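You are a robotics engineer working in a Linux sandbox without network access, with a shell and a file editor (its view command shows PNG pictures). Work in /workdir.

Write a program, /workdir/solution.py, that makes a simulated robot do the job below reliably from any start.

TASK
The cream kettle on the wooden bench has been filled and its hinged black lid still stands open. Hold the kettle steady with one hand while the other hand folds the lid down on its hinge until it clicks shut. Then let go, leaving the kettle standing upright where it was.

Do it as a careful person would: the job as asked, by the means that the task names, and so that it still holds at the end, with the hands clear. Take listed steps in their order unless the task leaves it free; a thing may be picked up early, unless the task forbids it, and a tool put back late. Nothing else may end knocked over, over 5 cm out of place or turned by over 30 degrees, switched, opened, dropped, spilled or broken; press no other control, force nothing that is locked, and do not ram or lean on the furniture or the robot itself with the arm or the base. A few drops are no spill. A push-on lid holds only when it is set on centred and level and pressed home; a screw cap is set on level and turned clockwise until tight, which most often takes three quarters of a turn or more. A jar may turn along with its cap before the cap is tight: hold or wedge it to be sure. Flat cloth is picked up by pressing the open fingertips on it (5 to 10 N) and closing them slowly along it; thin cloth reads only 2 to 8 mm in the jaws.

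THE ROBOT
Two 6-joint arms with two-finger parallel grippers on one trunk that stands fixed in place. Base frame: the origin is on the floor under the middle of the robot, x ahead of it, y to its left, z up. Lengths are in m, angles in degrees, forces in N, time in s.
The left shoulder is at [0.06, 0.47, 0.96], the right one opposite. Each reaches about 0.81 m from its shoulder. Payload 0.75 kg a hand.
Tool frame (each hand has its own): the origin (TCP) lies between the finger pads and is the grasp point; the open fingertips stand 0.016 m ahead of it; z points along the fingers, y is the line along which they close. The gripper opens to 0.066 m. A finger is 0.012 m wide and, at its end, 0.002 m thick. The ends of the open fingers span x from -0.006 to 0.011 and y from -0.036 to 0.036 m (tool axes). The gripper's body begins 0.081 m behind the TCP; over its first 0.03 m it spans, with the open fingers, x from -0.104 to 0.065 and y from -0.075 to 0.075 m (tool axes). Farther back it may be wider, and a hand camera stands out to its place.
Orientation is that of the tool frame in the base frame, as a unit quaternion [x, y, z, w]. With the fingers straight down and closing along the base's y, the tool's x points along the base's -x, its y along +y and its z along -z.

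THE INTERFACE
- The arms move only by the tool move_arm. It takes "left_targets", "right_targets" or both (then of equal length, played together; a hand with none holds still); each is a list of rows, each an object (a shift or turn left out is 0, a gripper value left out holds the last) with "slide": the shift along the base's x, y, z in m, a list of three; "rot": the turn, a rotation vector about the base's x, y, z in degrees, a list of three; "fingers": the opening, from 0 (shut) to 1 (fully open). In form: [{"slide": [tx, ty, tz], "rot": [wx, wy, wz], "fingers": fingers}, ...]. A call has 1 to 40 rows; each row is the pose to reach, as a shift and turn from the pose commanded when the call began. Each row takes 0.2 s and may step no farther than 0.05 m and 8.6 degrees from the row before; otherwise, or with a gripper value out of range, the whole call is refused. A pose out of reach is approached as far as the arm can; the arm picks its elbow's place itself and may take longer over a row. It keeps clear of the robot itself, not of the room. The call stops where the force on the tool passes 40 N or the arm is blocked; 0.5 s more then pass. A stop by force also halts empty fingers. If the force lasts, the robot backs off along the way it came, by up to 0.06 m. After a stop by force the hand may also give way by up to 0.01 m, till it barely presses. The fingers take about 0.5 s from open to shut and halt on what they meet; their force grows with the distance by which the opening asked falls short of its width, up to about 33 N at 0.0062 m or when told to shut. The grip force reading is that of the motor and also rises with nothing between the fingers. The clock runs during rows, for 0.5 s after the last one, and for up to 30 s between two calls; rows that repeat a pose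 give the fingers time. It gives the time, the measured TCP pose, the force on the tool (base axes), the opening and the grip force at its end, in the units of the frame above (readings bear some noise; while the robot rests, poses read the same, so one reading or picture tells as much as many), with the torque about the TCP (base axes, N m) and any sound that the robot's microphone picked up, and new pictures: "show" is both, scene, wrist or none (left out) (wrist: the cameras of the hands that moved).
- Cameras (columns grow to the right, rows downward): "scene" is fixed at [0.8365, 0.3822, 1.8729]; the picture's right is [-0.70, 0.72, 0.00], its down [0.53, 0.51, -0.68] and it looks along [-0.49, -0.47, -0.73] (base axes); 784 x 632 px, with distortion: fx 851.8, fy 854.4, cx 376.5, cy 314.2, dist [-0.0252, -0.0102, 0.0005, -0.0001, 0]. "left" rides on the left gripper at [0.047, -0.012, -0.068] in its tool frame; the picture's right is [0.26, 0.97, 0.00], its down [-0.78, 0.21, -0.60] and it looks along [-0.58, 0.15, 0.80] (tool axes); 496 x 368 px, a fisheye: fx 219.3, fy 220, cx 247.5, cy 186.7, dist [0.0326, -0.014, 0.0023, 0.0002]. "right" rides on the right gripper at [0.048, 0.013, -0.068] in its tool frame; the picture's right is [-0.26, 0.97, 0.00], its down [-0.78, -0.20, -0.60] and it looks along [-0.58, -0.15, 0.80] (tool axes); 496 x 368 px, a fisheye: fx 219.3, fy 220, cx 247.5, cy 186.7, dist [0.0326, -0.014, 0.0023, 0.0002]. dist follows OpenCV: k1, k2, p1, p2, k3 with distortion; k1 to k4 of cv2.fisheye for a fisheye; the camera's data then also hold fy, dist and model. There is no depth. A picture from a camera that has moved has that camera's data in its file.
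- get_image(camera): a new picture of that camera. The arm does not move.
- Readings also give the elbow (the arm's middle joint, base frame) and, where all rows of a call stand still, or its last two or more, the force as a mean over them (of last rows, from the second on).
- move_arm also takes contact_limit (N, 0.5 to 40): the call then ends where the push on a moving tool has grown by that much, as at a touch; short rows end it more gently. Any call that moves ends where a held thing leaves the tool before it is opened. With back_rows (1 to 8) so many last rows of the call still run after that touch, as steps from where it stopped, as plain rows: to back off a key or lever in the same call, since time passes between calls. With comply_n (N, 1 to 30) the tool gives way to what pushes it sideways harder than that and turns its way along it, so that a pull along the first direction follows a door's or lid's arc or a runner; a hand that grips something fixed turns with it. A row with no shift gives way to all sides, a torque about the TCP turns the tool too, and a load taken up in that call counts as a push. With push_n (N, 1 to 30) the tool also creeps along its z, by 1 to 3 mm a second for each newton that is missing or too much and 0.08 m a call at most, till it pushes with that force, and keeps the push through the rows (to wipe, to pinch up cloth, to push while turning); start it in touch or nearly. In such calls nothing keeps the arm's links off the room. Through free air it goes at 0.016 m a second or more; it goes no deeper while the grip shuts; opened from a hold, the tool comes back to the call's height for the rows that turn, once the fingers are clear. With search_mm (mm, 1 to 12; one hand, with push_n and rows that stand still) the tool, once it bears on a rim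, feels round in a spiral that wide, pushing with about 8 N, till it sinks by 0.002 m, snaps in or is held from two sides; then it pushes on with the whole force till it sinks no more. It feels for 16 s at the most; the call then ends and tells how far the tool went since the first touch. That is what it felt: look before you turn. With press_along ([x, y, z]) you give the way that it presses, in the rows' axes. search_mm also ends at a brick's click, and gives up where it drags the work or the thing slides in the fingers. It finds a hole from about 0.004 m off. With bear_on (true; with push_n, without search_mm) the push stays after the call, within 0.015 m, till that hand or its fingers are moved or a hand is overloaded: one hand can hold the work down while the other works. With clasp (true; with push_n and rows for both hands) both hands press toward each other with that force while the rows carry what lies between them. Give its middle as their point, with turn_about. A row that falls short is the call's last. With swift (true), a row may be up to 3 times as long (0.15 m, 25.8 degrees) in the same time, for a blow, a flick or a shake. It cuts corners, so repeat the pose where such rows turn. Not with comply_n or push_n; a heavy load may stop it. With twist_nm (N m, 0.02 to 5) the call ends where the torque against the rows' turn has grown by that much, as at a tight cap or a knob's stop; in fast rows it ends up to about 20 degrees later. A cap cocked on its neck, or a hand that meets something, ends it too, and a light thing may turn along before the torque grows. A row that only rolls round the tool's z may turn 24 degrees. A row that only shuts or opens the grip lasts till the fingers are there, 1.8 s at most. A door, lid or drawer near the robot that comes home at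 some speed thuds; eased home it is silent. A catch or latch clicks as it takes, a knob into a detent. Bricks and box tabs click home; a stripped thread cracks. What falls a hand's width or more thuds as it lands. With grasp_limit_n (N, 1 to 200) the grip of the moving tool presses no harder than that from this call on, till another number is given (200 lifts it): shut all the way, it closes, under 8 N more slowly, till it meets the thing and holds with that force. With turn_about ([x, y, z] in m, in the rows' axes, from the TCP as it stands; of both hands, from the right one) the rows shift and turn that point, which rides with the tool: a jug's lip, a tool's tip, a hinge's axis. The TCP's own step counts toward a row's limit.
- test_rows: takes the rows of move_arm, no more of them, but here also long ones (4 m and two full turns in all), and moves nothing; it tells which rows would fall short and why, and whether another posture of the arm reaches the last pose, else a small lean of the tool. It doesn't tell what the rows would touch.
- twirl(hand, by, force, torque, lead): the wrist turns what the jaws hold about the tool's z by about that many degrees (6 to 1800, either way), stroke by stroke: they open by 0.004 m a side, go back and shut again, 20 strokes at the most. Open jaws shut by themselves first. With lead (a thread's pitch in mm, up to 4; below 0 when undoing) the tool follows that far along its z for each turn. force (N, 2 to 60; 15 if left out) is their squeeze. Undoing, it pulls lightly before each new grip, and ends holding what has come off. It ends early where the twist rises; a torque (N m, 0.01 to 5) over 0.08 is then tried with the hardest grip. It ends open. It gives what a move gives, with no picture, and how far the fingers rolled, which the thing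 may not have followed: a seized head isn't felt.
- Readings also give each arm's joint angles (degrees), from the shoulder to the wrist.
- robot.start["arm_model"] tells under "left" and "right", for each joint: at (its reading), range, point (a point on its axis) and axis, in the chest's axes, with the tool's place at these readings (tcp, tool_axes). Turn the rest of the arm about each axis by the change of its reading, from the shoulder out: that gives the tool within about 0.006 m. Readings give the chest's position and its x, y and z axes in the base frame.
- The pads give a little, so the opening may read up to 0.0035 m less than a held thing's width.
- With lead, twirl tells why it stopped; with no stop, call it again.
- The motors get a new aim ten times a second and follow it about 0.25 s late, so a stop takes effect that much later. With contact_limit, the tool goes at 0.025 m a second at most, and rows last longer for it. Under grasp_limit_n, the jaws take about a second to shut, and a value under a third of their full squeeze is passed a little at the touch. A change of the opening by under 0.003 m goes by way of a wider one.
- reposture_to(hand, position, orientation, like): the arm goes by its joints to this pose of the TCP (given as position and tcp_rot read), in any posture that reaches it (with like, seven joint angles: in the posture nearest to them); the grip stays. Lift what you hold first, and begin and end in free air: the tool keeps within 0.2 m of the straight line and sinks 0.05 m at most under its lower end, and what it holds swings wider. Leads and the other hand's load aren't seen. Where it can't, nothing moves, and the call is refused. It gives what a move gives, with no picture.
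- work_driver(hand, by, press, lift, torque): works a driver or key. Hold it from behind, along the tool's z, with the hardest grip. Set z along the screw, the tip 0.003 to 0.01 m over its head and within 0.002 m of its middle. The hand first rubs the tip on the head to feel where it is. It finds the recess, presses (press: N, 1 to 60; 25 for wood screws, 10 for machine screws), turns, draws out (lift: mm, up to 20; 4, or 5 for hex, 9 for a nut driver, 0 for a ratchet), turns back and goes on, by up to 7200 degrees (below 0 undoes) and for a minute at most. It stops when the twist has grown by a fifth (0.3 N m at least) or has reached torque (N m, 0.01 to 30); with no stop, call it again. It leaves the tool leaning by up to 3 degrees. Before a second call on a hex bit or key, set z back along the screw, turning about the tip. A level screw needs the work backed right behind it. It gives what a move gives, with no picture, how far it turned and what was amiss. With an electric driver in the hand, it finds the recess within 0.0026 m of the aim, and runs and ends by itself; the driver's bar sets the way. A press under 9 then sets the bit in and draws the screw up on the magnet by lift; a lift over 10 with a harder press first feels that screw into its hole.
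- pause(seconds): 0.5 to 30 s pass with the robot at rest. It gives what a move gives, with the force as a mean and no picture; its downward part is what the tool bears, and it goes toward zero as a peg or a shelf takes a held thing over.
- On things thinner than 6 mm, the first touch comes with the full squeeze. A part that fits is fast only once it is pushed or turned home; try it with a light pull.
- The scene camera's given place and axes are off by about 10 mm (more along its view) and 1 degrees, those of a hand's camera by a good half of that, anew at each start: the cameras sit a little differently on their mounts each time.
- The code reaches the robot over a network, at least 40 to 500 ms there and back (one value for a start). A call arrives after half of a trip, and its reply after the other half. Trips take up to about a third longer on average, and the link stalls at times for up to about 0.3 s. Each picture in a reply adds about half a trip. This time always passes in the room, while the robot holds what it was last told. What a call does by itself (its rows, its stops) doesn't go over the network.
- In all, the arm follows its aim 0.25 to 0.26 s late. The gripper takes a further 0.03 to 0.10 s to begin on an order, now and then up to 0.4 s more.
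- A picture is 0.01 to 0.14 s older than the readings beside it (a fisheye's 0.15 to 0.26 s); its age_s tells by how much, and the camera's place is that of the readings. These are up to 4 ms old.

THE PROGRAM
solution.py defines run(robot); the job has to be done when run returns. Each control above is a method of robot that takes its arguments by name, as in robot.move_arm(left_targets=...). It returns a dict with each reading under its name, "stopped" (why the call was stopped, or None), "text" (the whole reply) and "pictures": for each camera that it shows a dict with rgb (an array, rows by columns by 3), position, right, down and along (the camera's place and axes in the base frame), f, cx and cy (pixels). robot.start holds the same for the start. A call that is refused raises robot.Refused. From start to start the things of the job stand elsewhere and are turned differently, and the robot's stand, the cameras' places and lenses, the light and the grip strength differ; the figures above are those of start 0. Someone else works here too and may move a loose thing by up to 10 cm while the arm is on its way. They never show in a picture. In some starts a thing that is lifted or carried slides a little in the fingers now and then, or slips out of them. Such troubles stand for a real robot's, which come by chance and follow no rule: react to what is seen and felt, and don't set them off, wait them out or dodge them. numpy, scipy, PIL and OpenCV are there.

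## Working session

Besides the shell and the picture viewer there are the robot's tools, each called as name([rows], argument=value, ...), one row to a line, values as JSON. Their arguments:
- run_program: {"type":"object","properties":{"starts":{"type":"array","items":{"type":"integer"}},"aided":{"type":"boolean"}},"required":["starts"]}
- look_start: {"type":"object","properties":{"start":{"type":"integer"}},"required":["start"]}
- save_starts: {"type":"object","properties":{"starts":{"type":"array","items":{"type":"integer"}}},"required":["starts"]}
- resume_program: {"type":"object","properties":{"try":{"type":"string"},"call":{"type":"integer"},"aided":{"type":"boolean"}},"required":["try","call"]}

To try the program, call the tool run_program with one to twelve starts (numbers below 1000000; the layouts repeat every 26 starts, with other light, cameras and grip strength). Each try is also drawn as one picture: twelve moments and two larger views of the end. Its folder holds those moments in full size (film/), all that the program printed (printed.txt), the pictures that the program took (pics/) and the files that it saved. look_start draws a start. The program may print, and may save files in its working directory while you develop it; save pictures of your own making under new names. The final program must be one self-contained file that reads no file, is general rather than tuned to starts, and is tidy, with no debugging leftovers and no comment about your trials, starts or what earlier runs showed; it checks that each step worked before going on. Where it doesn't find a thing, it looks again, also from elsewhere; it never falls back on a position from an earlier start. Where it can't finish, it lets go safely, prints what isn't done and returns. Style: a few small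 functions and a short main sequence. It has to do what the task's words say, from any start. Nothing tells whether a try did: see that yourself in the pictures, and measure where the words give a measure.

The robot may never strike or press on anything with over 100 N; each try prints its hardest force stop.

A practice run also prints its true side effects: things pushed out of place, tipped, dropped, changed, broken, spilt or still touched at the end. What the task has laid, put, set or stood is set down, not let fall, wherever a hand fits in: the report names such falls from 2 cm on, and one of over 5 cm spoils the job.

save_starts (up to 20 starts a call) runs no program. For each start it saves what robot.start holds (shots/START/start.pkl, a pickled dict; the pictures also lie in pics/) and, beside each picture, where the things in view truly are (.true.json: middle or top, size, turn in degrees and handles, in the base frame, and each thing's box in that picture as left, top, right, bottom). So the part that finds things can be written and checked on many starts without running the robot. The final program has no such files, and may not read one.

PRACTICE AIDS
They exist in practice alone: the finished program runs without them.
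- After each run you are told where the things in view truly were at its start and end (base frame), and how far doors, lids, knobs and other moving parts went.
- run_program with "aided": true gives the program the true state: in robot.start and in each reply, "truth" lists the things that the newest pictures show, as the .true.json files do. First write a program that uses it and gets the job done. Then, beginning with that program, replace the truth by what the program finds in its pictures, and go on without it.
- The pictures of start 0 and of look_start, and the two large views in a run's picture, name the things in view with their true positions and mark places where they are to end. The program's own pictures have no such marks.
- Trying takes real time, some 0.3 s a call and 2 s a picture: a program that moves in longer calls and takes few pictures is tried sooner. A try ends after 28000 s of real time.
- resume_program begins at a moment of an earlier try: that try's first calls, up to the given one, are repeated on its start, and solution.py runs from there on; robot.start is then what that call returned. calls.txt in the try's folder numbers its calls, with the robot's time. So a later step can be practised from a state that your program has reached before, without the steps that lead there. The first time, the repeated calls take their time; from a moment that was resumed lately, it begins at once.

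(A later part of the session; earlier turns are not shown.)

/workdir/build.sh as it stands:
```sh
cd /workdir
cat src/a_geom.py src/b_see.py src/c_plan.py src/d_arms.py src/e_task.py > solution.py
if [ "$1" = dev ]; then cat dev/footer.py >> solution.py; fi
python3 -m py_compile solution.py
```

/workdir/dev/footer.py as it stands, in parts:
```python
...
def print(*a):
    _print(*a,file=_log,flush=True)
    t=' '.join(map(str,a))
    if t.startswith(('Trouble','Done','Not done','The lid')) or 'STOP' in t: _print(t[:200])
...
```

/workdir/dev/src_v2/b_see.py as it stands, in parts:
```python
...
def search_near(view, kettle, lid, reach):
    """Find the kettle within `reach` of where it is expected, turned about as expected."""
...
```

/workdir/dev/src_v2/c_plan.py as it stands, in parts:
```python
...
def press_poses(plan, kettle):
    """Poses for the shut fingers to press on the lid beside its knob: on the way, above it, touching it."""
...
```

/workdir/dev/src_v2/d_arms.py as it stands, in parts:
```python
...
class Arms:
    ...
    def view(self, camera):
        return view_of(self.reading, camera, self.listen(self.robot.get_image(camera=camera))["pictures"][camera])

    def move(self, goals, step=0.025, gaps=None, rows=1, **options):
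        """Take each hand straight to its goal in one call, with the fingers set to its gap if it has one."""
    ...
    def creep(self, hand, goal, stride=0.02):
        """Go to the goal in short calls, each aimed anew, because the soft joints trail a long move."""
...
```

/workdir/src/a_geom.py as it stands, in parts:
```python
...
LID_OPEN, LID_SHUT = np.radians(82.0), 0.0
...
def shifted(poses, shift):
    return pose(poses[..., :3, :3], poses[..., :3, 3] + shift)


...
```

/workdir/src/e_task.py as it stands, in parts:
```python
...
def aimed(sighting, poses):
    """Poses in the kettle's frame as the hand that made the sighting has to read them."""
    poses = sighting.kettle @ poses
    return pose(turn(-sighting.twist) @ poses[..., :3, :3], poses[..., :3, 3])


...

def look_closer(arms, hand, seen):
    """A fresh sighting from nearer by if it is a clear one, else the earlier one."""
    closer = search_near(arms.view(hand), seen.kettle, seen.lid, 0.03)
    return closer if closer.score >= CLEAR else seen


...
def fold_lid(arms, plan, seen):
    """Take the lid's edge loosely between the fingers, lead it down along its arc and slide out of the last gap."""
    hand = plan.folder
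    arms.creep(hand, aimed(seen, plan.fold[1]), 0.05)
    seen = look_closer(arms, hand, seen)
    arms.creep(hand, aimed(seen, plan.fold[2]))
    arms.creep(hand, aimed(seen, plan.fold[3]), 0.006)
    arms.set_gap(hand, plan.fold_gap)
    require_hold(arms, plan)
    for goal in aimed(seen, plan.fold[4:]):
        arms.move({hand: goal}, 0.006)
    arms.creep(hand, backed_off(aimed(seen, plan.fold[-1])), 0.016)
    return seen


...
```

run_program(starts=[16,17,18,19,20,21,22,23,25,0,6,14], aided=true)

```text
start 16: the program ran to its end; ended at 98 s after 62 calls; force stops 0; side effects: none; picture: runs/011_start16/film.png
truly, at the start (base frame, m): kettle middle [0.425, -0.017, 0.978], turned 85.0 degrees; kettle lid middle [0.427, 0.005, 1.136], turned to 81.8 degrees (shut 0.0, open 82.0); pastry brush middle [0.62, -0.515, 0.885], turned 90.0 degrees
truly, at the end (base frame, m): kettle middle [0.427, -0.018, 0.978], turned 83.0 degrees; kettle lid middle [0.423, -0.045, 1.079], turned to -0.0 degrees (shut 0.0, open 82.0); pastry brush middle [0.62, -0.515, 0.885], turned 90.0 degrees
truly, parts that move: kettle lid turns from 0 (shut) to 82 (open) degrees: 81.8 at the start, -0 to 81.8 on the way, -0 at the end; kettle switch turns from 0 (shut) to 14 (open) degrees: 0 at the start, 0 to 0 on the way, 0 at the end; bakers bench drawer slides from 0 (shut) to 352 (open) mm: 0 at the start, 0 to 0 on the way, 0 at the end
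Done: the lid is shut and the kettle stands where it was.

start 17: the program ran to its end; ended at 103 s after 59 calls; force stops 0; side effects: none; picture: runs/011_start17/film.png
truly, at the start (base frame, m): kettle middle [0.413, -0.07, 0.978], turned -124.0 degrees; kettle lid middle [0.401, -0.088, 1.136], turned to 81.8 degrees (shut 0.0, open 82.0); pastry brush middle [0.62, -0.565, 0.885], turned 90.0 degrees; egg middle [0.62, 0.64, 0.901], turned 110.0 degrees; egg middle [0.595, 0.25, 0.901], turned 110.0 degrees
truly, at the end (base frame, m): kettle middle [0.415, -0.069, 0.978], turned -124.0 degrees; kettle lid middle [0.431, -0.046, 1.079], turned to -0.0 degrees (shut 0.0, open 82.0); pastry brush middle [0.62, -0.565, 0.885], turned 90.0 degrees
truly, parts that move: kettle lid turns from 0 (shut) to 82 (open) degrees: 81.8 at the start, -0 to 81.9 on the way, -0 at the end; kettle switch turns from 0 (shut) to 14 (open) degrees: 0 at the start, 0 to 0 on the way, 0 at the end; bakers bench drawer slides from 0 (shut) to 352 (open) mm: 0 at the start, 0 to 0 on the way, 0 at the end
Done: the lid is shut and the kettle stands where it was.

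start 18: the program ran to its end; ended at 101 s after 56 calls; force stops 0; side effects: none; picture: runs/011_start18/film.png
truly, at the start (base frame, m): kettle middle [0.507, 0.014, 0.978], turned 153.0 degrees; kettle lid middle [0.487, 0.024, 1.136], turned to 81.8 degrees (shut 0.0, open 82.0); egg middle [0.645, 0.35, 0.901], turned 110.0 degrees
truly, at the end (base frame, m): kettle middle [0.508, 0.012, 0.978], turned 154.0 degrees; kettle lid middle [0.533, -0.001, 1.079], turned to -0.0 degrees (shut 0.0, open 82.0)
truly, parts that move: kettle lid turns from 0 (shut) to 82 (open) degrees: 81.8 at the start, -0 to 81.8 on the way, -0 at the end; kettle switch turns from 0 (shut) to 14 (open) degrees: 0 at the start, 0 to 0 on the way, 0 at the end; bakers bench drawer slides from 0 (shut) to 352 (open) mm: 0 at the start, 0 to 0 on the way, 0 at the end
Done: the lid is shut and the kettle stands where it was.

start 19: the program ran to its end; ended at 91 s after 59 calls; force stops 0; side effects: none; picture: runs/011_start19/film.png
truly, at the start (base frame, m): kettle middle [0.408, -0.09, 0.978], turned 166.0 degrees; kettle lid middle [0.387, -0.085, 1.136], turned to 81.8 degrees (shut 0.0, open 82.0); pastry brush middle [0.62, -0.515, 0.885], turned 90.0 degrees; egg middle [0.595, 0.3, 0.901], turned 110.0 degrees
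truly, at the end (base frame, m): kettle middle [0.409, -0.091, 0.978], turned 167.0 degrees; kettle lid middle [0.436, -0.098, 1.079], turned to -0.0 degrees (shut 0.0, open 82.0); pastry brush middle [0.62, -0.515, 0.885], turned 90.0 degrees; egg middle [0.595, 0.3, 0.901], turned 110.0 degrees
truly, parts that move: kettle lid turns from 0 (shut) to 82 (open) degrees: 81.8 at the start, -0 to 81.8 on the way, -0 at the end; kettle switch turns from 0 (shut) to 14 (open) degrees: 0 at the start, 0 to 0 on the way, 0 at the end; bakers bench drawer slides from 0 (shut) to 352 (open) mm: 0 at the start, 0 to 0 on the way, 0 at the end
Done: the lid is shut and the kettle stands where it was.

start 20: the program ran to its end; ended at 86 s after 58 calls; force stops 0; side effects: none; picture: runs/011_start20/film.png
truly, at the start (base frame, m): kettle middle [0.465, -0.008, 0.978], turned 175.0 degrees; kettle lid middle [0.443, -0.007, 1.136], turned to 81.8 degrees (shut 0.0, open 82.0); pastry brush middle [0.62, -0.515, 0.885], turned 90.0 degrees; egg middle [0.595, 0.3, 0.901], turned 110.0 degrees
truly, at the end (base frame, m): kettle middle [0.465, -0.009, 0.978], turned 176.0 degrees; kettle lid middle [0.493, -0.012, 1.079], turned to -0.0 degrees (shut 0.0, open 82.0); pastry brush middle [0.62, -0.515, 0.885], turned 90.0 degrees; egg middle [0.595, 0.3, 0.901], turned 110.0 degrees
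truly, parts that move: kettle lid turns from 0 (shut) to 82 (open) degrees: 81.8 at the start, -0 to 81.8 on the way, -0 at the end; kettle switch turns from 0 (shut) to 14 (open) degrees: 0 at the start, 0 to 0 on the way, 0 at the end; bakers bench drawer slides from 0 (shut) to 352 (open) mm: 0 at the start, 0 to 0 on the way, 0 at the end
Done: the lid is shut and the kettle stands where it was.

start 21: the program ran to its end; ended at 92 s after 61 calls; force stops 0; side effects: none; picture: runs/011_start21/film.png
truly, at the start (base frame, m): kettle middle [0.455, -0.066, 0.978], turned 58.0 degrees; kettle lid middle [0.465, -0.048, 1.136], turned to 81.8 degrees (shut 0.0, open 82.0)
truly, at the end (base frame, m): kettle middle [0.457, -0.066, 0.978], turned 56.0 degrees; kettle lid middle [0.441, -0.089, 1.079], turned to -0.0 degrees (shut 0.0, open 82.0)
truly, parts that move: kettle lid turns from 0 (shut) to 82 (open) degrees: 81.8 at the start, -0 to 81.8 on the way, -0 at the end; bakers bench drawer slides from 0 (shut) to 352 (open) mm: 0 at the start, 0 to 0 on the way, 0 at the end; kettle switch turns from 0 (shut) to 14 (open) degrees: 0 at the start, 0 to 0 on the way, 0 at the end
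Done: the lid is shut and the kettle stands where it was.

start 22: the program ran to its end; ended at 108 s after 57 calls; force stops 0; side effects: none; picture: runs/011_start22/film.png
truly, at the start (base frame, m): kettle middle [0.533, 0.027, 0.978], turned -75.0 degrees; kettle lid middle [0.539, 0.006, 1.136], turned to 81.8 degrees (shut 0.0, open 82.0)
truly, at the end (base frame, m): kettle middle [0.533, 0.027, 0.978], turned -75.0 degrees; kettle lid middle [0.527, 0.054, 1.079], turned to -0.0 degrees (shut 0.0, open 82.0)
truly, parts that move: kettle lid turns from 0 (shut) to 82 (open) degrees: 81.8 at the start, -0 to 81.8 on the way, -0 at the end; kettle switch turns from 0 (shut) to 14 (open) degrees: 0 at the start, 0 to 0 on the way, 0 at the end; bakers bench drawer slides from 0 (shut) to 352 (open) mm: 0 at the start, 0 to 0 on the way, 0 at the end
Done: the lid is shut and the kettle stands where it was.

start 23: the program ran to its end; ended at 87 s after 58 calls; force stops 0; side effects: none; picture: runs/011_start23/film.png
truly, at the start (base frame, m): kettle middle [0.445, -0.002, 0.978], turned 161.0 degrees; kettle lid middle [0.425, 0.005, 1.136], turned to 81.8 degrees (shut 0.0, open 82.0); pastry brush middle [0.62, -0.565, 0.885], turned 90.0 degrees; egg middle [0.62, 0.64, 0.901], turned 110.0 degrees; egg middle [0.595, 0.25, 0.901], turned 110.0 degrees
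truly, at the end (base frame, m): kettle middle [0.446, -0.002, 0.978], turned 161.0 degrees; kettle lid middle [0.472, -0.012, 1.079], turned to -0.0 degrees (shut 0.0, open 82.0); pastry brush middle [0.62, -0.565, 0.885], turned 90.0 degrees
truly, parts that move: kettle lid turns from 0 (shut) to 82 (open) degrees: 81.8 at the start, -0 to 81.8 on the way, -0 at the end; kettle switch turns from 0 (shut) to 14 (open) degrees: 0 at the start, 0 to 0 on the way, 0 at the end; bakers bench drawer slides from 0 (shut) to 352 (open) mm: 0 at the start, 0 to 0 on the way, 0 at the end
Done: the lid is shut and the kettle stands where it was.

start 25: the program ran to its end; ended at 89 s after 56 calls; force stops 0; side effects: none; picture: runs/011_start25/film.png
truly, at the start (base frame, m): kettle middle [0.45, 0.037, 0.978], turned 138.0 degrees; kettle lid middle [0.433, 0.051, 1.136], turned to 81.8 degrees (shut 0.0, open 82.0)
truly, at the end (base frame, m): kettle middle [0.45, 0.035, 0.978], turned 139.0 degrees; kettle lid middle [0.471, 0.016, 1.079], turned to -0.0 degrees (shut 0.0, open 82.0)
truly, parts that move: kettle lid turns from 0 (shut) to 82 (open) degrees: 81.8 at the start, -0 to 81.8 on the way, -0 at the end; kettle switch turns from 0 (shut) to 14 (open) degrees: 0 at the start, 0 to 0 on the way, 0 at the end; bakers bench drawer slides from 0 (shut) to 352 (open) mm: 0 at the start, 0 to 0 on the way, 0 at the end
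Done: the lid is shut and the kettle stands where it was.

start 0: the program ran to its end; ended at 94 s after 59 calls; force stops 0; side effects: none; picture: runs/011_start0/film.png
truly, at the start (base frame, m): kettle middle [0.466, -0.013, 0.978], turned -176.0 degrees; kettle lid middle [0.444, -0.015, 1.136], turned to 81.8 degrees (shut 0.0, open 82.0)
truly, at the end (base frame, m): kettle middle [0.467, -0.016, 0.978], turned -174.0 degrees; kettle lid middle [0.495, -0.014, 1.079], turned to -0.0 degrees (shut 0.0, open 82.0)
truly, parts that move: kettle lid turns from 0 (shut) to 82 (open) degrees: 81.8 at the start, -0 to 81.8 on the way, -0 at the end; kettle switch turns from 0 (shut) to 14 (open) degrees: 0 at the start, 0 to 0 on the way, 0 at the end; bakers bench drawer slides from 0 (shut) to 352 (open) mm: 0 at the start, 0 to 0 on the way, 0 at the end
Done: the lid is shut and the kettle stands where it was.

start 6: the program ran to its end; ended at 88 s after 55 calls; force stops 0; side effects: none; picture: runs/011_start6/film.png
truly, at the start (base frame, m): kettle middle [0.458, -0.07, 0.978], turned 140.0 degrees; kettle lid middle [0.441, -0.056, 1.136], turned to 81.8 degrees (shut 0.0, open 82.0)
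truly, at the end (base frame, m): kettle middle [0.459, -0.069, 0.978], turned 139.0 degrees; kettle lid middle [0.479, -0.088, 1.079], turned to -0.0 degrees (shut 0.0, open 82.0)
truly, parts that move: kettle lid turns from 0 (shut) to 82 (open) degrees: 81.8 at the start, -0 to 82 on the way, -0 at the end; kettle switch turns from 0 (shut) to 14 (open) degrees: 0 at the start, 0 to 0 on the way, 0 at the end; bakers bench drawer slides from 0 (shut) to 352 (open) mm: 0 at the start, 0 to 0 on the way, 0 at the end
Done: the lid is shut and the kettle stands where it was.

start 14: the program ran to its end; ended at 93 s after 60 calls; force stops 0; side effects: none; picture: runs/011_start14/film.png
truly, at the start (base frame, m): kettle middle [0.454, 0.109, 0.978], turned 160.0 degrees; kettle lid middle [0.434, 0.115, 1.136], turned to 81.8 degrees (shut 0.0, open 82.0); kettle switch middle [0.464, 0.208, 0.902], turned to 0.0 degrees (shut 0.0, open 14.0); egg middle [0.595, 0.35, 0.901], turned 110.0 degrees; pastry brush middle [0.62, -0.465, 0.885], turned 90.0 degrees
truly, at the end (base frame, m): kettle middle [0.455, 0.111, 0.978], turned 158.0 degrees; kettle lid middle [0.481, 0.1, 1.079], turned to -0.0 degrees (shut 0.0, open 82.0); kettle switch middle [0.469, 0.21, 0.902], turned to 0.0 degrees (shut 0.0, open 14.0); egg middle [0.595, 0.35, 0.901], turned 110.0 degrees; pastry brush middle [0.62, -0.465, 0.885], turned 90.0 degrees
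truly, parts that move: kettle lid turns from 0 (shut) to 82 (open) degrees: 81.8 at the start, -0 to 81.8 on the way, -0 at the end; kettle switch turns from 0 (shut) to 14 (open) degrees: 0 at the start, 0 to 0 on the way, 0 at the end; bakers bench drawer slides from 0 (shut) to 352 (open) mm: 0 at the start, 0 to 0 on the way, 0 at the end
Done: the lid is shut and the kettle stands where it was.
```

```bash
cd /workdir && python3 dev/brief.py 011
```

```text
011_start0 s.78/.75 s.78/.74 r.69/.58 r.69/.52 r.61/.51 l.65/.67 l.47s l.64/.72 l.49/.19 l.57s s.74s 
    lid 82 80 54 42 32 23 15 11 -0 Fmax=26 emax=18 tilt=0 grip=['0.0223'] ['[ 0.0003  0.0009 -0.0002]'] ['click@fold_lid.c'] Done: the lid is shut and the 
011_start6 s.70/.66 s.70/.67 l.63/.62 l.68/.72 l.65/.64 r.64/.59 r.52s r.66/.68 r.44/.11 r.58s s.67s 
    lid 82 74 49 39 32 21 15 12 8 -0 Fmax=18 emax=15 tilt=0 grip=['0.0173'] ['[0.0007 0.0004 0.0182]'] ['click@fold_lid.c'] Done: the lid is shut and the 
011_start14 s.72/.70 s.72/.71 l.71/.61 l.68/.69 l.68/.69 r.70/.61 r.59s r.58/.51 r.55/.06 r.64s s.72s 
    lid 82 76 51 44 37 26 14 8 -0 Fmax=21 emax=25 tilt=0 grip=['0.0197'] ['[-0.0011  0.001   0.001 ]'] ['click@fold_lid.c'] Done: the lid is shut and the 
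011_start16 s.65/.50 s.65/.53 l.64/.59 l.65/.63 l.62/.58 r.69/.79 r.52s r.58/.65 r.47/.05 r.59s s.69s 
    lid 82 58 47 38 30 21 12 8 2 -0 Fmax=21 emax=17 tilt=0 grip=['0.0192'] ['[0.0008 0.0008 0.0122]'] ['click@fold_lid.c'] Done: the lid is shut and the 
011_start17 s.73/.64 s.73/.64 r.65/.71 r.59/.51 r.58/.50 l.66/.43 l.61s l.56/.45 l.55/.00 l.60s s.65s 
    lid 82 78 49 41 33 24 14 1 -0 Fmax=27 emax=20 tilt=0 grip=['0.0228'] ['[-0.0015  0.0025 -0.006 ]'] ['click@fold_lid.c'] Done: the lid is shut and the 
011_start18 s.75/.68 s.75/.69 l.68/.66 l.67/.67 l.64/.62 r.68/.54 r.57s r.61/.57 r.50/.19 r.60s s.74s 
    lid 82 78 54 44 36 29 18 8 -0 Fmax=21 emax=19 tilt=0 grip=['0.0197'] ['[0.0011 0.0016 0.0028]'] ['click@fold_lid.c'] Done: the lid is shut and the 
011_start19 s.67/.58 s.68/.58 l.68/.56 l.63/.57 l.66/.68 r.68/.60 r.55s r.61/.66 r.53/.08 r.63s s.66s 
    lid 82 77 53 44 35 28 19 12 10 -0 Fmax=23 emax=19 tilt=0 grip=['0.0187'] ['[0.0003 0.0007 0.0069]'] ['click@fold_lid.c'] Done: the lid is shut and the 
011_start20 s.67/.51 s.67/.51 l.71/.63 l.70/.67 l.63/.47 r.70/.56 r.61s r.57/.53 r.55/.07 r.66s s.68s 
    lid 82 69 50 43 32 25 17 5 -0 Fmax=22 emax=21 tilt=0 grip=['0.0196'] ['[ 0.001   0.0002 -0.0114]'] ['click@fold_lid.c'] Done: the lid is shut and the 
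011_start21 s.82/.84 s.67/.83 l.62/.43 l.63/.34 l.59/.26 r.67/.80 r.51s r.62/.42 r.43/.07 r.57s s.71s 
    lid 82 64 45 36 29 20 13 9 -0 Fmax=29 emax=20 tilt=0 grip=['0.0189'] ['[0.0008 0.0006 0.0061]'] ['click@fold_lid.c'] Done: the lid is shut and the 
011_start22 s.79/.81 s.79/.81 r.66/.69 r.64/.66 r.62/.55 l.75/.82 l.57s l.65/.64 l.47/.04 l.64s s.72s 
    lid 82 75 50 40 31 23 15 16 18 -0 Fmax=29 emax=20 tilt=0 grip=['0.0218'] ['[0.0003 0.0013 0.0019]'] ['click@fold_lid.c'] Done: the lid is shut and the 
011_start23 s.71/.59 s.70/.58 l.72/.61 l.67/.66 l.68/.64 r.71/.61 r.59s r.57/.52 r.54/.05 r.62s s.66s 
    lid 82 78 54 46 38 28 18 11 -0 Fmax=23 emax=16 tilt=0 grip=['0.0181'] ['[-0.0003  0.0016 -0.0029]'] ['click@fold_lid.c'] Done: the lid is shut and the 
011_start25 s.83/.75 s.61/.50 l.63/.72 l.63/.65 l.64/.53 r.71/.67 r.58s r.63/.48 r.49/.03 r.66s s.77s 
    lid 82 54 46 37 29 23 14 12 -0 Fmax=22 emax=19 tilt=0 grip=['0.0196'] ['[0.0006 0.0026 0.0023]'] ['click@fold_lid.c'] Done: the lid is shut and the 
```

View /workdir/runs/011_start22/film.png

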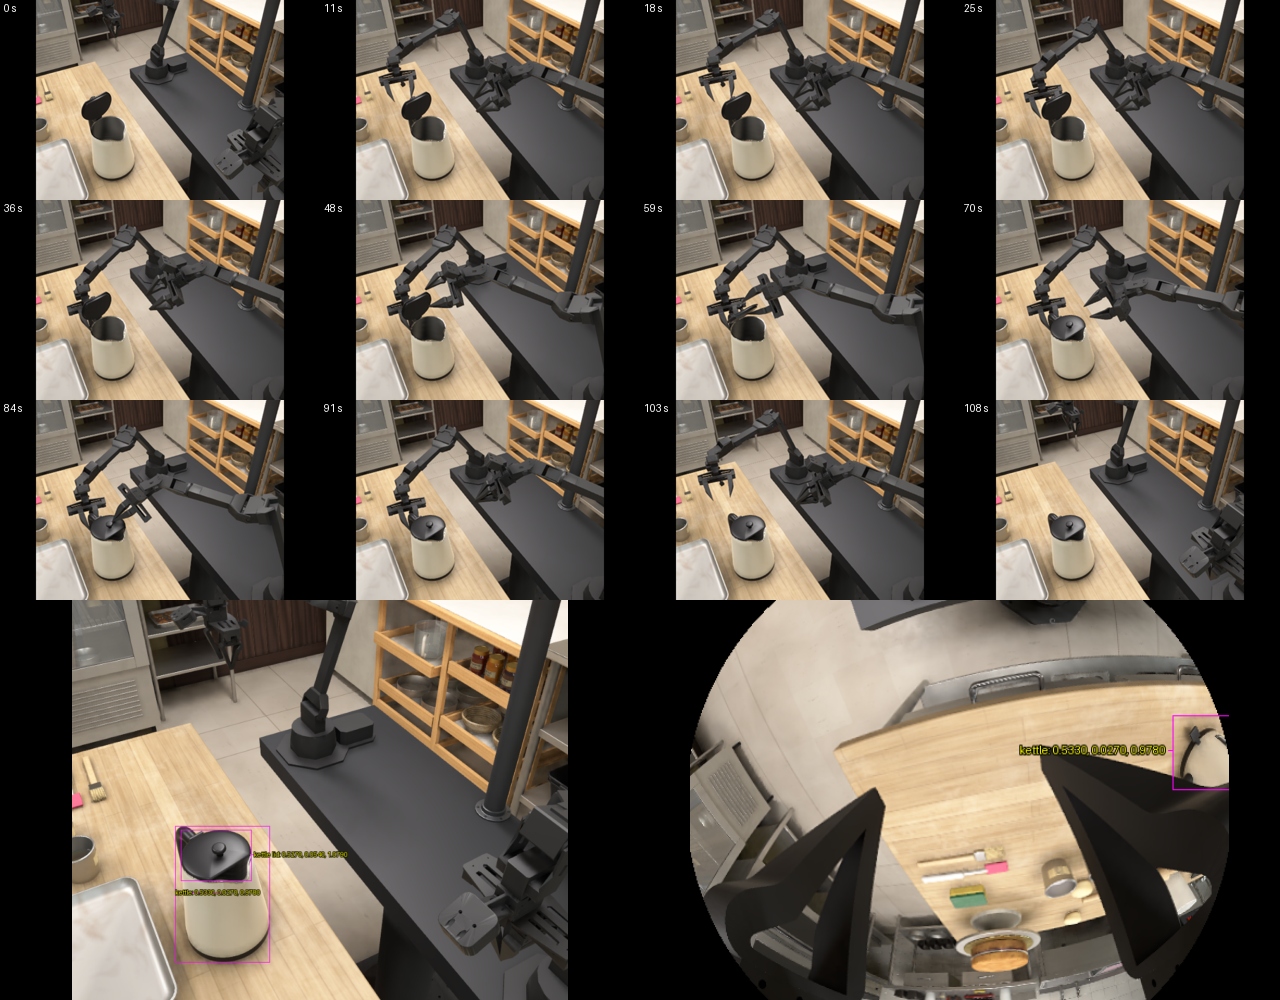

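```bash
cd /workdir && grep -n -B8 -A8 pressed runs/011_start6/log.txt | cut -c1-170; grep -n -B6 -A3 pressed runs/011_start16/log.txt | cut -c1-170;  grep search_ runs/011_start6/log.txt runs/011_start16/log.txt runs/011_start20/log.txt| cut -c1-170; ls runs/011_start6/film; grep -n -i push runs/011_start6/calls.txt | cut -c1-200
```

```text
38-t= 55.8 L764:fold_lid.c r e=[ 0 -1  0] r=0.2 F=[11  9  1] g=0.0321
39-t= 57.9 L772:press_lid r e=[-5 -4  9] r=1.1 F=[-9 -7 -6] g=0.0
40-t= 59.5 L773:press_lid.c r e=[-1 -1 -1] r=0.6 F=[-9 -9 -6] g=0.0
41-t= 61.1 L773:press_lid.c r e=[ 0  0 -2] r=0.2 F=[-10 -10  -5] g=0.0
42-t= 62.1 L774:press_lid.c r e=[2 1 4] r=0.5 F=[5 4 9] g=0.0
43-t= 62.9 L774:press_lid.c r e=[2 1 4] r=0.8 F=[ 7  7 14] g=0.0
44-t= 63.7 L774:press_lid.c r e=[1 1 4] r=1.1 F=[9 8 9] g=0.0
45-t= 67.3 L777:press_lid r e=[-1 -1  0] r=0.3 F=[5 2 9] g=0.0
46:pressed [0.0007 0.0004 0.0182]
47-t= 68.5 L815:withdraw.c r e=[  1   3 -15] r=1.7 F=[12 10  8] g=0.0
48-t= 70.1 L815:withdraw.c r e=[ -2   1 -12] r=1.9 F=[11 10  4] g=0.0 K[0.459, -0.069] 139.0 tilt0 lid -0.0
49-t= 71.5 L815:withdraw.c r e=[ 1  0 -2] r=0.3 F=[ 1  2 -7] g=0.0
50-t= 73.9 L816:withdraw r e=[ 2 -3 12] r=2.0 F=[9 4 3] g=0.0
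51-      v7 right search_near err=[ -2   8 -15] dyaw=0.6 tw=[4.4 3.4 0.5] sc=0.44 lid=82:0.11
52-      v7 right search_near err=[ -1   5 -15] dyaw=0.7 tw=[4.  3.5 0. ] sc=0.58 lid=0:0.44
53-t= 76.3 L816:withdraw r e=[-1 -1  1] r=0.6 F=[11  0  7] g=0.0
54-t= 77.5 L813:withdraw.s l e=[1 1 0] r=0.2 F=[-1  1  3] g=0.0659
46-t= 67.0 L772:press_lid r e=[-4 -7  8] r=0.9 F=[ -5 -13 -10] g=0.0
47-t= 68.7 L773:press_lid.c r e=[-2  0 -2] r=0.7 F=[ -7 -14  -8] g=0.0
48-t= 70.4 L773:press_lid.c r e=[ 0 -1  0] r=0.3 F=[ -9 -15  -7] g=0.0
49-t= 71.6 L774:press_lid.c r e=[2 2 6] r=0.6 F=[1 2 6] g=0.0 K[0.427, -0.018] 83.0 tilt0 lid -0.0
50-t= 72.5 L774:press_lid.c r e=[ 1  1 -2] r=0.9 F=[ 7 13 13] g=0.0
51-t= 76.2 L777:press_lid r e=[0 0 0] r=0.8 F=[0 0 6] g=0.0 K[0.427, -0.017] 83.0 tilt0 lid -0.0
52:pressed [0.0008 0.0008 0.0122]
53-t= 77.5 L815:withdraw.c r e=[  4   1 -16] r=1.8 F=[ 7 10  2] g=0.0 K[0.427, -0.018] 83.0 tilt0 lid -0.0
54-t= 79.3 L815:withdraw.c r e=[-3  2 -9] r=1.5 F=[ 5  7 -3] g=0.0
55-t= 80.8 L815:withdraw.c r e=[ 0  0 -2] r=0.4 F=[ 1  1 -7] g=0.0
runs/011_start6/log.txt:      v0 scene search_bench err=[-24  -4  -2] dyaw=0.1 tw=[0.5 0.5 0. ] sc=0.70 lid=82:0.66
runs/011_start6/log.txt:      v1 scene search_bench err=[-26  -2  -3] dyaw=0.2 tw=[0.5 0.6 0. ] sc=0.70 lid=82:0.67
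runs/011_start6/log.txt:      v2 left search_near err=[33 15 -9] dyaw=0.7 tw=[-2.5  0.2 -2.8] sc=0.63 lid=82:0.62
runs/011_start6/log.txt:      v3 left search_near err=[37 17 -7] dyaw=1.2 tw=[-2.2 -0.3 -2.4] sc=0.68 lid=82:0.72
runs/011_start6/log.txt:      v4 left search_near err=[36 19 -7] dyaw=1.6 tw=[-1.6 -0.3 -1.8] sc=0.65 lid=82:0.64
runs/011_start6/log.txt:      v5 right search_near err=[ -2  10 -15] dyaw=1.0 tw=[4.3 4.  0.6] sc=0.64 lid=82:0.59
runs/011_start6/log.txt:      v5 right search_near err=[  0  21 -10] dyaw=0.9 tw=[6.2 3.6 1. ] sc=0.52 lid=0:0.09
runs/011_start6/log.txt:      v6 right search_near err=[ -2  22 -12] dyaw=0.7 tw=[4.8 5.4 0.9] sc=0.66 lid=82:0.68
runs/011_start6/log.txt:      v7 right search_near err=[ -2   8 -15] dyaw=0.6 tw=[4.4 3.4 0.5] sc=0.44 lid=82:0.11
runs/011_start6/log.txt:      v7 right search_near err=[ -1   5 -15] dyaw=0.7 tw=[4.  3.5 0. ] sc=0.58 lid=0:0.44
runs/011_start6/log.txt:      v8 scene search_near err=[-16  -9   0] dyaw=0.1 tw=[0.3 0.1 0.2] sc=0.67 lid=0:0.59
runs/011_start16/log.txt:      v0 scene search_bench err=[ -3  22 -13] dyaw=-1.2 tw=[ 0.7 -0.3  0. ] sc=0.65 lid=82:0.50
runs/011_start16/log.txt:      v1 scene search_bench err=[ -3  22 -14] dyaw=-1.2 tw=[ 0.7 -0.3 -0. ] sc=0.65 lid=82:0.53
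runs/011_start16/log.txt:      v2 left search_near err=[ -9 -10  -9] dyaw=-1.6 tw=[-2.5  4.1  1.7] sc=0.64 lid=82:0.59
runs/011_start16/log.txt:      v3 left search_near err=[-10 -10  -7] dyaw=-2.0 tw=[-2.3  4.6  1.6] sc=0.65 lid=82:0.63
runs/011_start16/log.txt:      v4 left search_near err=[-11 -10  -6] dyaw=-2.4 tw=[-2.   4.9  1.5] sc=0.62 lid=82:0.58
runs/011_start16/log.txt:      v5 right search_near err=[  3 -22  -8] dyaw=-1.0 tw=[-3.7 -2.7  3.7] sc=0.69 lid=82:0.79
runs/011_start16/log.txt:      v5 right search_near err=[  1 -22  -9] dyaw=-1.1 tw=[-3.6 -2.3  3.8] sc=0.52 lid=0:0.07
runs/011_start16/log.txt:      v6 right search_near err=[ -2 -14 -12] dyaw=-1.8 tw=[-3.7 -2.8  2.9] sc=0.58 lid=82:0.65
runs/011_start16/log.txt:      v7 right search_near err=[ -2 -27  -4] dyaw=-1.2 tw=[-3.1 -1.7  1.7] sc=0.47 lid=82:0.05
runs/011_start16/log.txt:      v7 right search_near err=[  4 -24 -10] dyaw=-1.4 tw=[-3.4 -2.7  2.4] sc=0.59 lid=0:0.63
runs/011_start16/log.txt:      v8 scene search_near err=[ 1 15 -6] dyaw=-0.5 tw=[ 0.  -0.4  0.1] sc=0.69 lid=0:0.62
runs/011_start20/log.txt:      v0 scene search_bench err=[  6 -14 -10] dyaw=-0.0 tw=[ 0.1  0.4 -0. ] sc=0.67 lid=82:0.51
runs/011_start20/log.txt:      v1 scene search_bench err=[  5 -13 -10] dyaw=0.1 tw=[0.2 0.4 0. ] sc=0.67 lid=82:0.51
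runs/011_start20/log.txt:      v2 left search_near err=[19 16 -4] dyaw=0.7 tw=[-1.4 -0.5 -3.2] sc=0.71 lid=82:0.63
runs/011_start20/log.txt:      v3 left search_near err=[22 19 -3] dyaw=1.4 tw=[-1.3 -1.1 -2.8] sc=0.70 lid=82:0.67
runs/011_start20/log.txt:      v4 left search_near err=[19 19 -4] dyaw=1.9 tw=[-0.8 -0.4 -2.1] sc=0.63 lid=82:0.47
runs/011_start20/log.txt:      v5 right search_near err=[ 3 -9 13] dyaw=0.2 tw=[-3.7 -0.4 -0.8] sc=0.70 lid=82:0.56
runs/011_start20/log.txt:      v5 right search_near err=[  7 -12  12] dyaw=0.3 tw=[-4.3 -0.9 -1.2] sc=0.61 lid=0:0.10
runs/011_start20/log.txt:      v6 right search_near err=[  7 -18  17] dyaw=0.4 tw=[-4.3 -1.3 -0.5] sc=0.57 lid=82:0.53
runs/011_start20/log.txt:      v7 right search_near err=[  6 -16  11] dyaw=-0.2 tw=[-4.4 -0.7 -1.6] sc=0.55 lid=82:0.07
runs/011_start20/log.txt:      v7 right search_near err=[  5 -16  11] dyaw=-0.3 tw=[-4.5 -0.6 -1.5] sc=0.66 lid=0:0.42
runs/011_start20/log.txt:      v8 scene search_near err=[ 11  -8 -10] dyaw=-0.5 tw=[0.5 0.1 0. ] sc=0.68 lid=0:0.71
00_0s.png
01_10s.png
02_10s.png
03_21s.png
04_33s.png
05_39s.png
06_49s.png
07_55s.png
08_67s.png
09_80s.png
10_87s.png
11_88s.png
```

```bash
cd /workdir && python3 -c "
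from PIL import Image
import glob
ims=[]
for f in ['runs/011_start6/film/08_67s.png','runs/011_start6/film/06_49s.png']+sorted(glob.glob('runs/011_start16/film/0[78]*')):
    im=Image.open(f); print(f,im.size); ims.append(im)
W=sum(1 for _ in ims)
out=Image.new('RGB',(1400,1200))
for i,im in enumerate(ims):
    c=im.crop((0,100,466,500)).resize((700,600),Image.LANCZOS); out.paste(c,((i%2)*700,(i//2)*600))
out.save('dev/m1.png')"
```

```text
runs/011_start6/film/08_67s.png (640, 400)
runs/011_start6/film/06_49s.png (640, 400)
runs/011_start16/film/07_67s.png (640, 400)
runs/011_start16/film/08_79s.png (640, 400)
```

View /workdir/dev/m1.png

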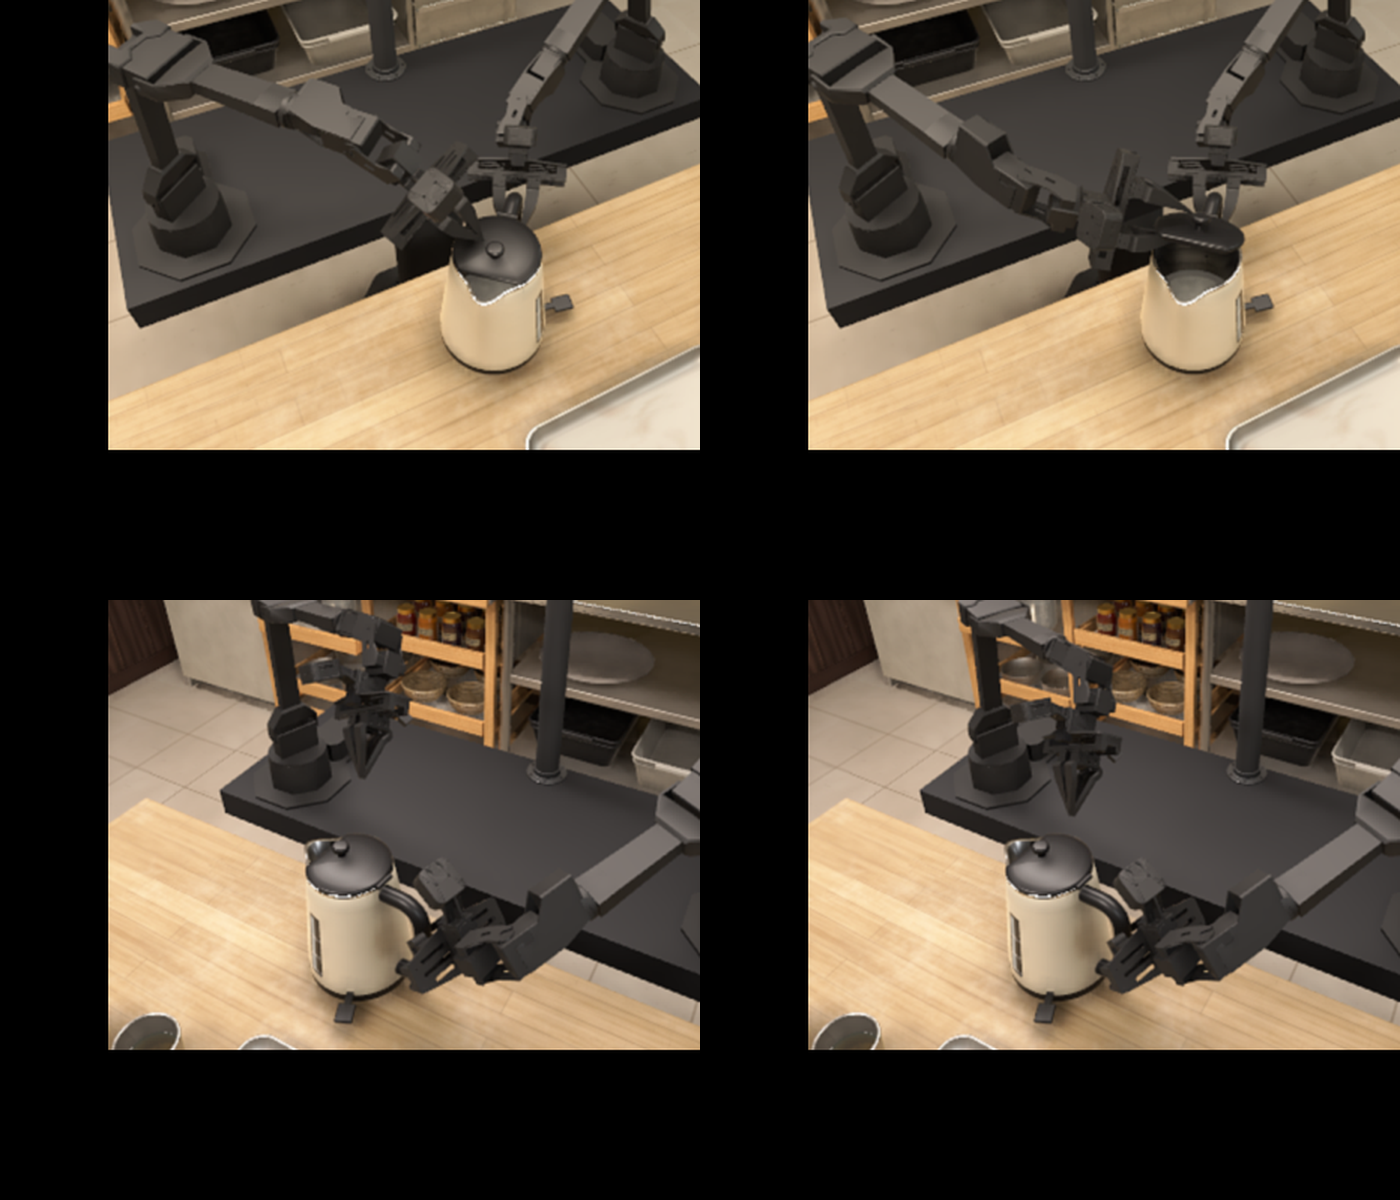

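```bash
cd /workdir && python3 - <<'EOF'
p='src/e_task.py'; s=open(p).read()
s=s.replace('''def look_closer(arms, hand, seen):
    """A fresh sighting from nearer by if it is a clear one, else the earlier one."""
    closer = search_near(arms.view(hand), seen.kettle, seen.lid, 0.03)''','''def look_closer(arms, hand, seen, lid):
    """A fresh sighting from nearer by if it is a clear one, else the earlier one."""
    closer = search_near(arms.view(hand), seen.kettle, lid, 0.03)''')
s=s.replace("seen = look_closer(arms, hand, seen)","seen = look_closer(arms, hand, seen, LID_OPEN)")
s=s.replace('''    hand = plan.folder
    aside, above, touching = aimed(seen, press_poses(plan, kettle))
    arms.move({hand: aside}, 0.015, gaps={hand: 0})
    arms.creep(hand, above, 0.05)
    arms.creep(hand, shifted(touching, 0.014 * Z))
''','''    hand, poses = plan.folder, press_poses(plan, kettle)
    arms.move({hand: aimed(seen, poses[0])}, 0.015, gaps={hand: 0})
    above, touching = aimed(look_closer(arms, hand, seen, LID_SHUT), poses[1:])
    arms.creep(hand, above, 0.05)
    arms.creep(hand, shifted(touching, 0.014 * Z))
''')
open(p,'w').write(s)
EOF
sh build.sh dev && echo ok
```

```text
ok
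```

run_program(starts=[6,16,20,10,27,28], aided=true)

```text
start 6: the program ran to its end; ended at 87 s after 57 calls; force stops 0; side effects: none; picture: runs/012_start6/film.png
truly, at the start (base frame, m): kettle middle [0.458, -0.07, 0.978], turned 140.0 degrees; kettle lid middle [0.441, -0.056, 1.136], turned to 81.8 degrees (shut 0.0, open 82.0)
truly, at the end (base frame, m): kettle middle [0.459, -0.069, 0.978], turned 139.0 degrees; kettle lid middle [0.479, -0.088, 1.079], turned to -0.0 degrees (shut 0.0, open 82.0)
truly, parts that move: kettle lid turns from 0 (shut) to 82 (open) degrees: 81.8 at the start, -0 to 82 on the way, -0 at the end; kettle switch turns from 0 (shut) to 14 (open) degrees: 0 at the start, 0 to 0 on the way, 0 at the end; bakers bench drawer slides from 0 (shut) to 352 (open) mm: 0 at the start, 0 to 0 on the way, 0 at the end
Done: the lid is shut and the kettle stands where it was.

start 16: the program ran to its end; ended at 98 s after 62 calls; force stops 0; side effects: none; picture: runs/012_start16/film.png
truly, at the start (base frame, m): kettle middle [0.425, -0.017, 0.978], turned 85.0 degrees; kettle lid middle [0.427, 0.005, 1.136], turned to 81.8 degrees (shut 0.0, open 82.0); pastry brush middle [0.62, -0.515, 0.885], turned 90.0 degrees
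truly, at the end (base frame, m): kettle middle [0.426, -0.018, 0.978], turned 84.0 degrees; kettle lid middle [0.423, -0.045, 1.079], turned to -0.0 degrees (shut 0.0, open 82.0); pastry brush middle [0.62, -0.515, 0.885], turned 90.0 degrees
truly, parts that move: kettle lid turns from 0 (shut) to 82 (open) degrees: 81.8 at the start, -0 to 81.8 on the way, -0 at the end; kettle switch turns from 0 (shut) to 14 (open) degrees: 0 at the start, 0 to 0 on the way, 0 at the end; bakers bench drawer slides from 0 (shut) to 352 (open) mm: 0 at the start, 0 to 0 on the way, 0 at the end
Done: the lid is shut and the kettle stands where it was.

start 20: the program ran to its end; ended at 87 s after 60 calls; force stops 0; side effects: none; picture: runs/012_start20/film.png
truly, at the start (base frame, m): kettle middle [0.465, -0.008, 0.978], turned 175.0 degrees; kettle lid middle [0.443, -0.007, 1.136], turned to 81.8 degrees (shut 0.0, open 82.0); pastry brush middle [0.62, -0.515, 0.885], turned 90.0 degrees; egg middle [0.595, 0.3, 0.901], turned 110.0 degrees
truly, at the end (base frame, m): kettle middle [0.465, -0.009, 0.978], turned 176.0 degrees; kettle lid middle [0.493, -0.012, 1.079], turned to -0.0 degrees (shut 0.0, open 82.0); pastry brush middle [0.62, -0.515, 0.885], turned 90.0 degrees; egg middle [0.595, 0.3, 0.901], turned 110.0 degrees
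truly, parts that move: kettle lid turns from 0 (shut) to 82 (open) degrees: 81.8 at the start, -0 to 81.8 on the way, -0 at the end; kettle switch turns from 0 (shut) to 14 (open) degrees: 0 at the start, 0 to 0 on the way, 0 at the end; bakers bench drawer slides from 0 (shut) to 352 (open) mm: 0 at the start, 0 to 0 on the way, 0 at the end
Done: the lid is shut and the kettle stands where it was.

start 10: the program ran to its end; ended at 86 s after 58 calls; force stops 0; side effects: none; picture: runs/012_start10/film.png
truly, at the start (base frame, m): kettle middle [0.389, -0.152, 0.978], turned -168.0 degrees; kettle lid middle [0.368, -0.157, 1.136], turned to 81.8 degrees (shut 0.0, open 82.0); pastry brush middle [0.62, -0.565, 0.885], turned 90.0 degrees; egg middle [0.62, 0.64, 0.901], turned 110.0 degrees; egg middle [0.595, 0.25, 0.901], turned 110.0 degrees
truly, at the end (base frame, m): kettle middle [0.39, -0.156, 0.978], turned -165.0 degrees; kettle lid middle [0.417, -0.15, 1.079], turned to -0.0 degrees (shut 0.0, open 82.0); pastry brush middle [0.62, -0.565, 0.885], turned 90.0 degrees
truly, parts that move: kettle lid turns from 0 (shut) to 82 (open) degrees: 81.8 at the start, -0 to 81.9 on the way, -0 at the end; kettle switch turns from 0 (shut) to 14 (open) degrees: 0 at the start, 0 to 0 on the way, 0 at the end; bakers bench drawer slides from 0 (shut) to 352 (open) mm: 0 at the start, 0 to 0 on the way, 0 at the end
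Done: the lid is shut and the kettle stands where it was.

start 27: the program ran to its end; ended at 90 s after 60 calls; force stops 0; side effects: none; picture: runs/012_start27/film.png
truly, at the start (base frame, m): kettle middle [0.536, -0.003, 0.978], turned -89.0 degrees; kettle lid middle [0.537, -0.025, 1.136], turned to 81.8 degrees (shut 0.0, open 82.0)
truly, at the end (base frame, m): kettle middle [0.535, -0.004, 0.978], turned -90.0 degrees; kettle lid middle [0.535, 0.024, 1.079], turned to -0.0 degrees (shut 0.0, open 82.0)
truly, parts that move: kettle lid turns from 0 (shut) to 82 (open) degrees: 81.8 at the start, -0 to 81.9 on the way, -0 at the end; kettle switch turns from 0 (shut) to 14 (open) degrees: 0 at the start, 0 to 0 on the way, 0 at the end; bakers bench drawer slides from 0 (shut) to 352 (open) mm: 0 at the start, 0 to 0 on the way, 0 at the end
Done: the lid is shut and the kettle stands where it was.

start 28: the program ran to its end; ended at 100 s after 59 calls; force stops 0; side effects: none; picture: runs/012_start28/film.png
truly, at the start (base frame, m): kettle middle [0.388, 0.018, 0.978], turned 78.0 degrees; kettle lid middle [0.392, 0.039, 1.136], turned to 81.8 degrees (shut 0.0, open 82.0); egg middle [0.595, 0.35, 0.901], turned 110.0 degrees; pastry brush middle [0.62, -0.465, 0.885], turned 90.0 degrees
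truly, at the end (base frame, m): kettle middle [0.39, 0.017, 0.978], turned 77.0 degrees; kettle lid middle [0.383, -0.01, 1.079], turned to -0.0 degrees (shut 0.0, open 82.0); egg middle [0.595, 0.35, 0.901], turned 110.0 degrees; pastry brush middle [0.62, -0.465, 0.885], turned 90.0 degrees
truly, parts that move: kettle lid turns from 0 (shut) to 82 (open) degrees: 81.8 at the start, -0 to 81.8 on the way, -0 at the end; kettle switch turns from 0 (shut) to 14 (open) degrees: 0 at the start, 0 to 0 on the way, 0 at the end; bakers bench drawer slides from 0 (shut) to 352 (open) mm: 0 at the start, 0 to 0 on the way, 0 at the end
Done: the lid is shut and the kettle stands where it was.
```

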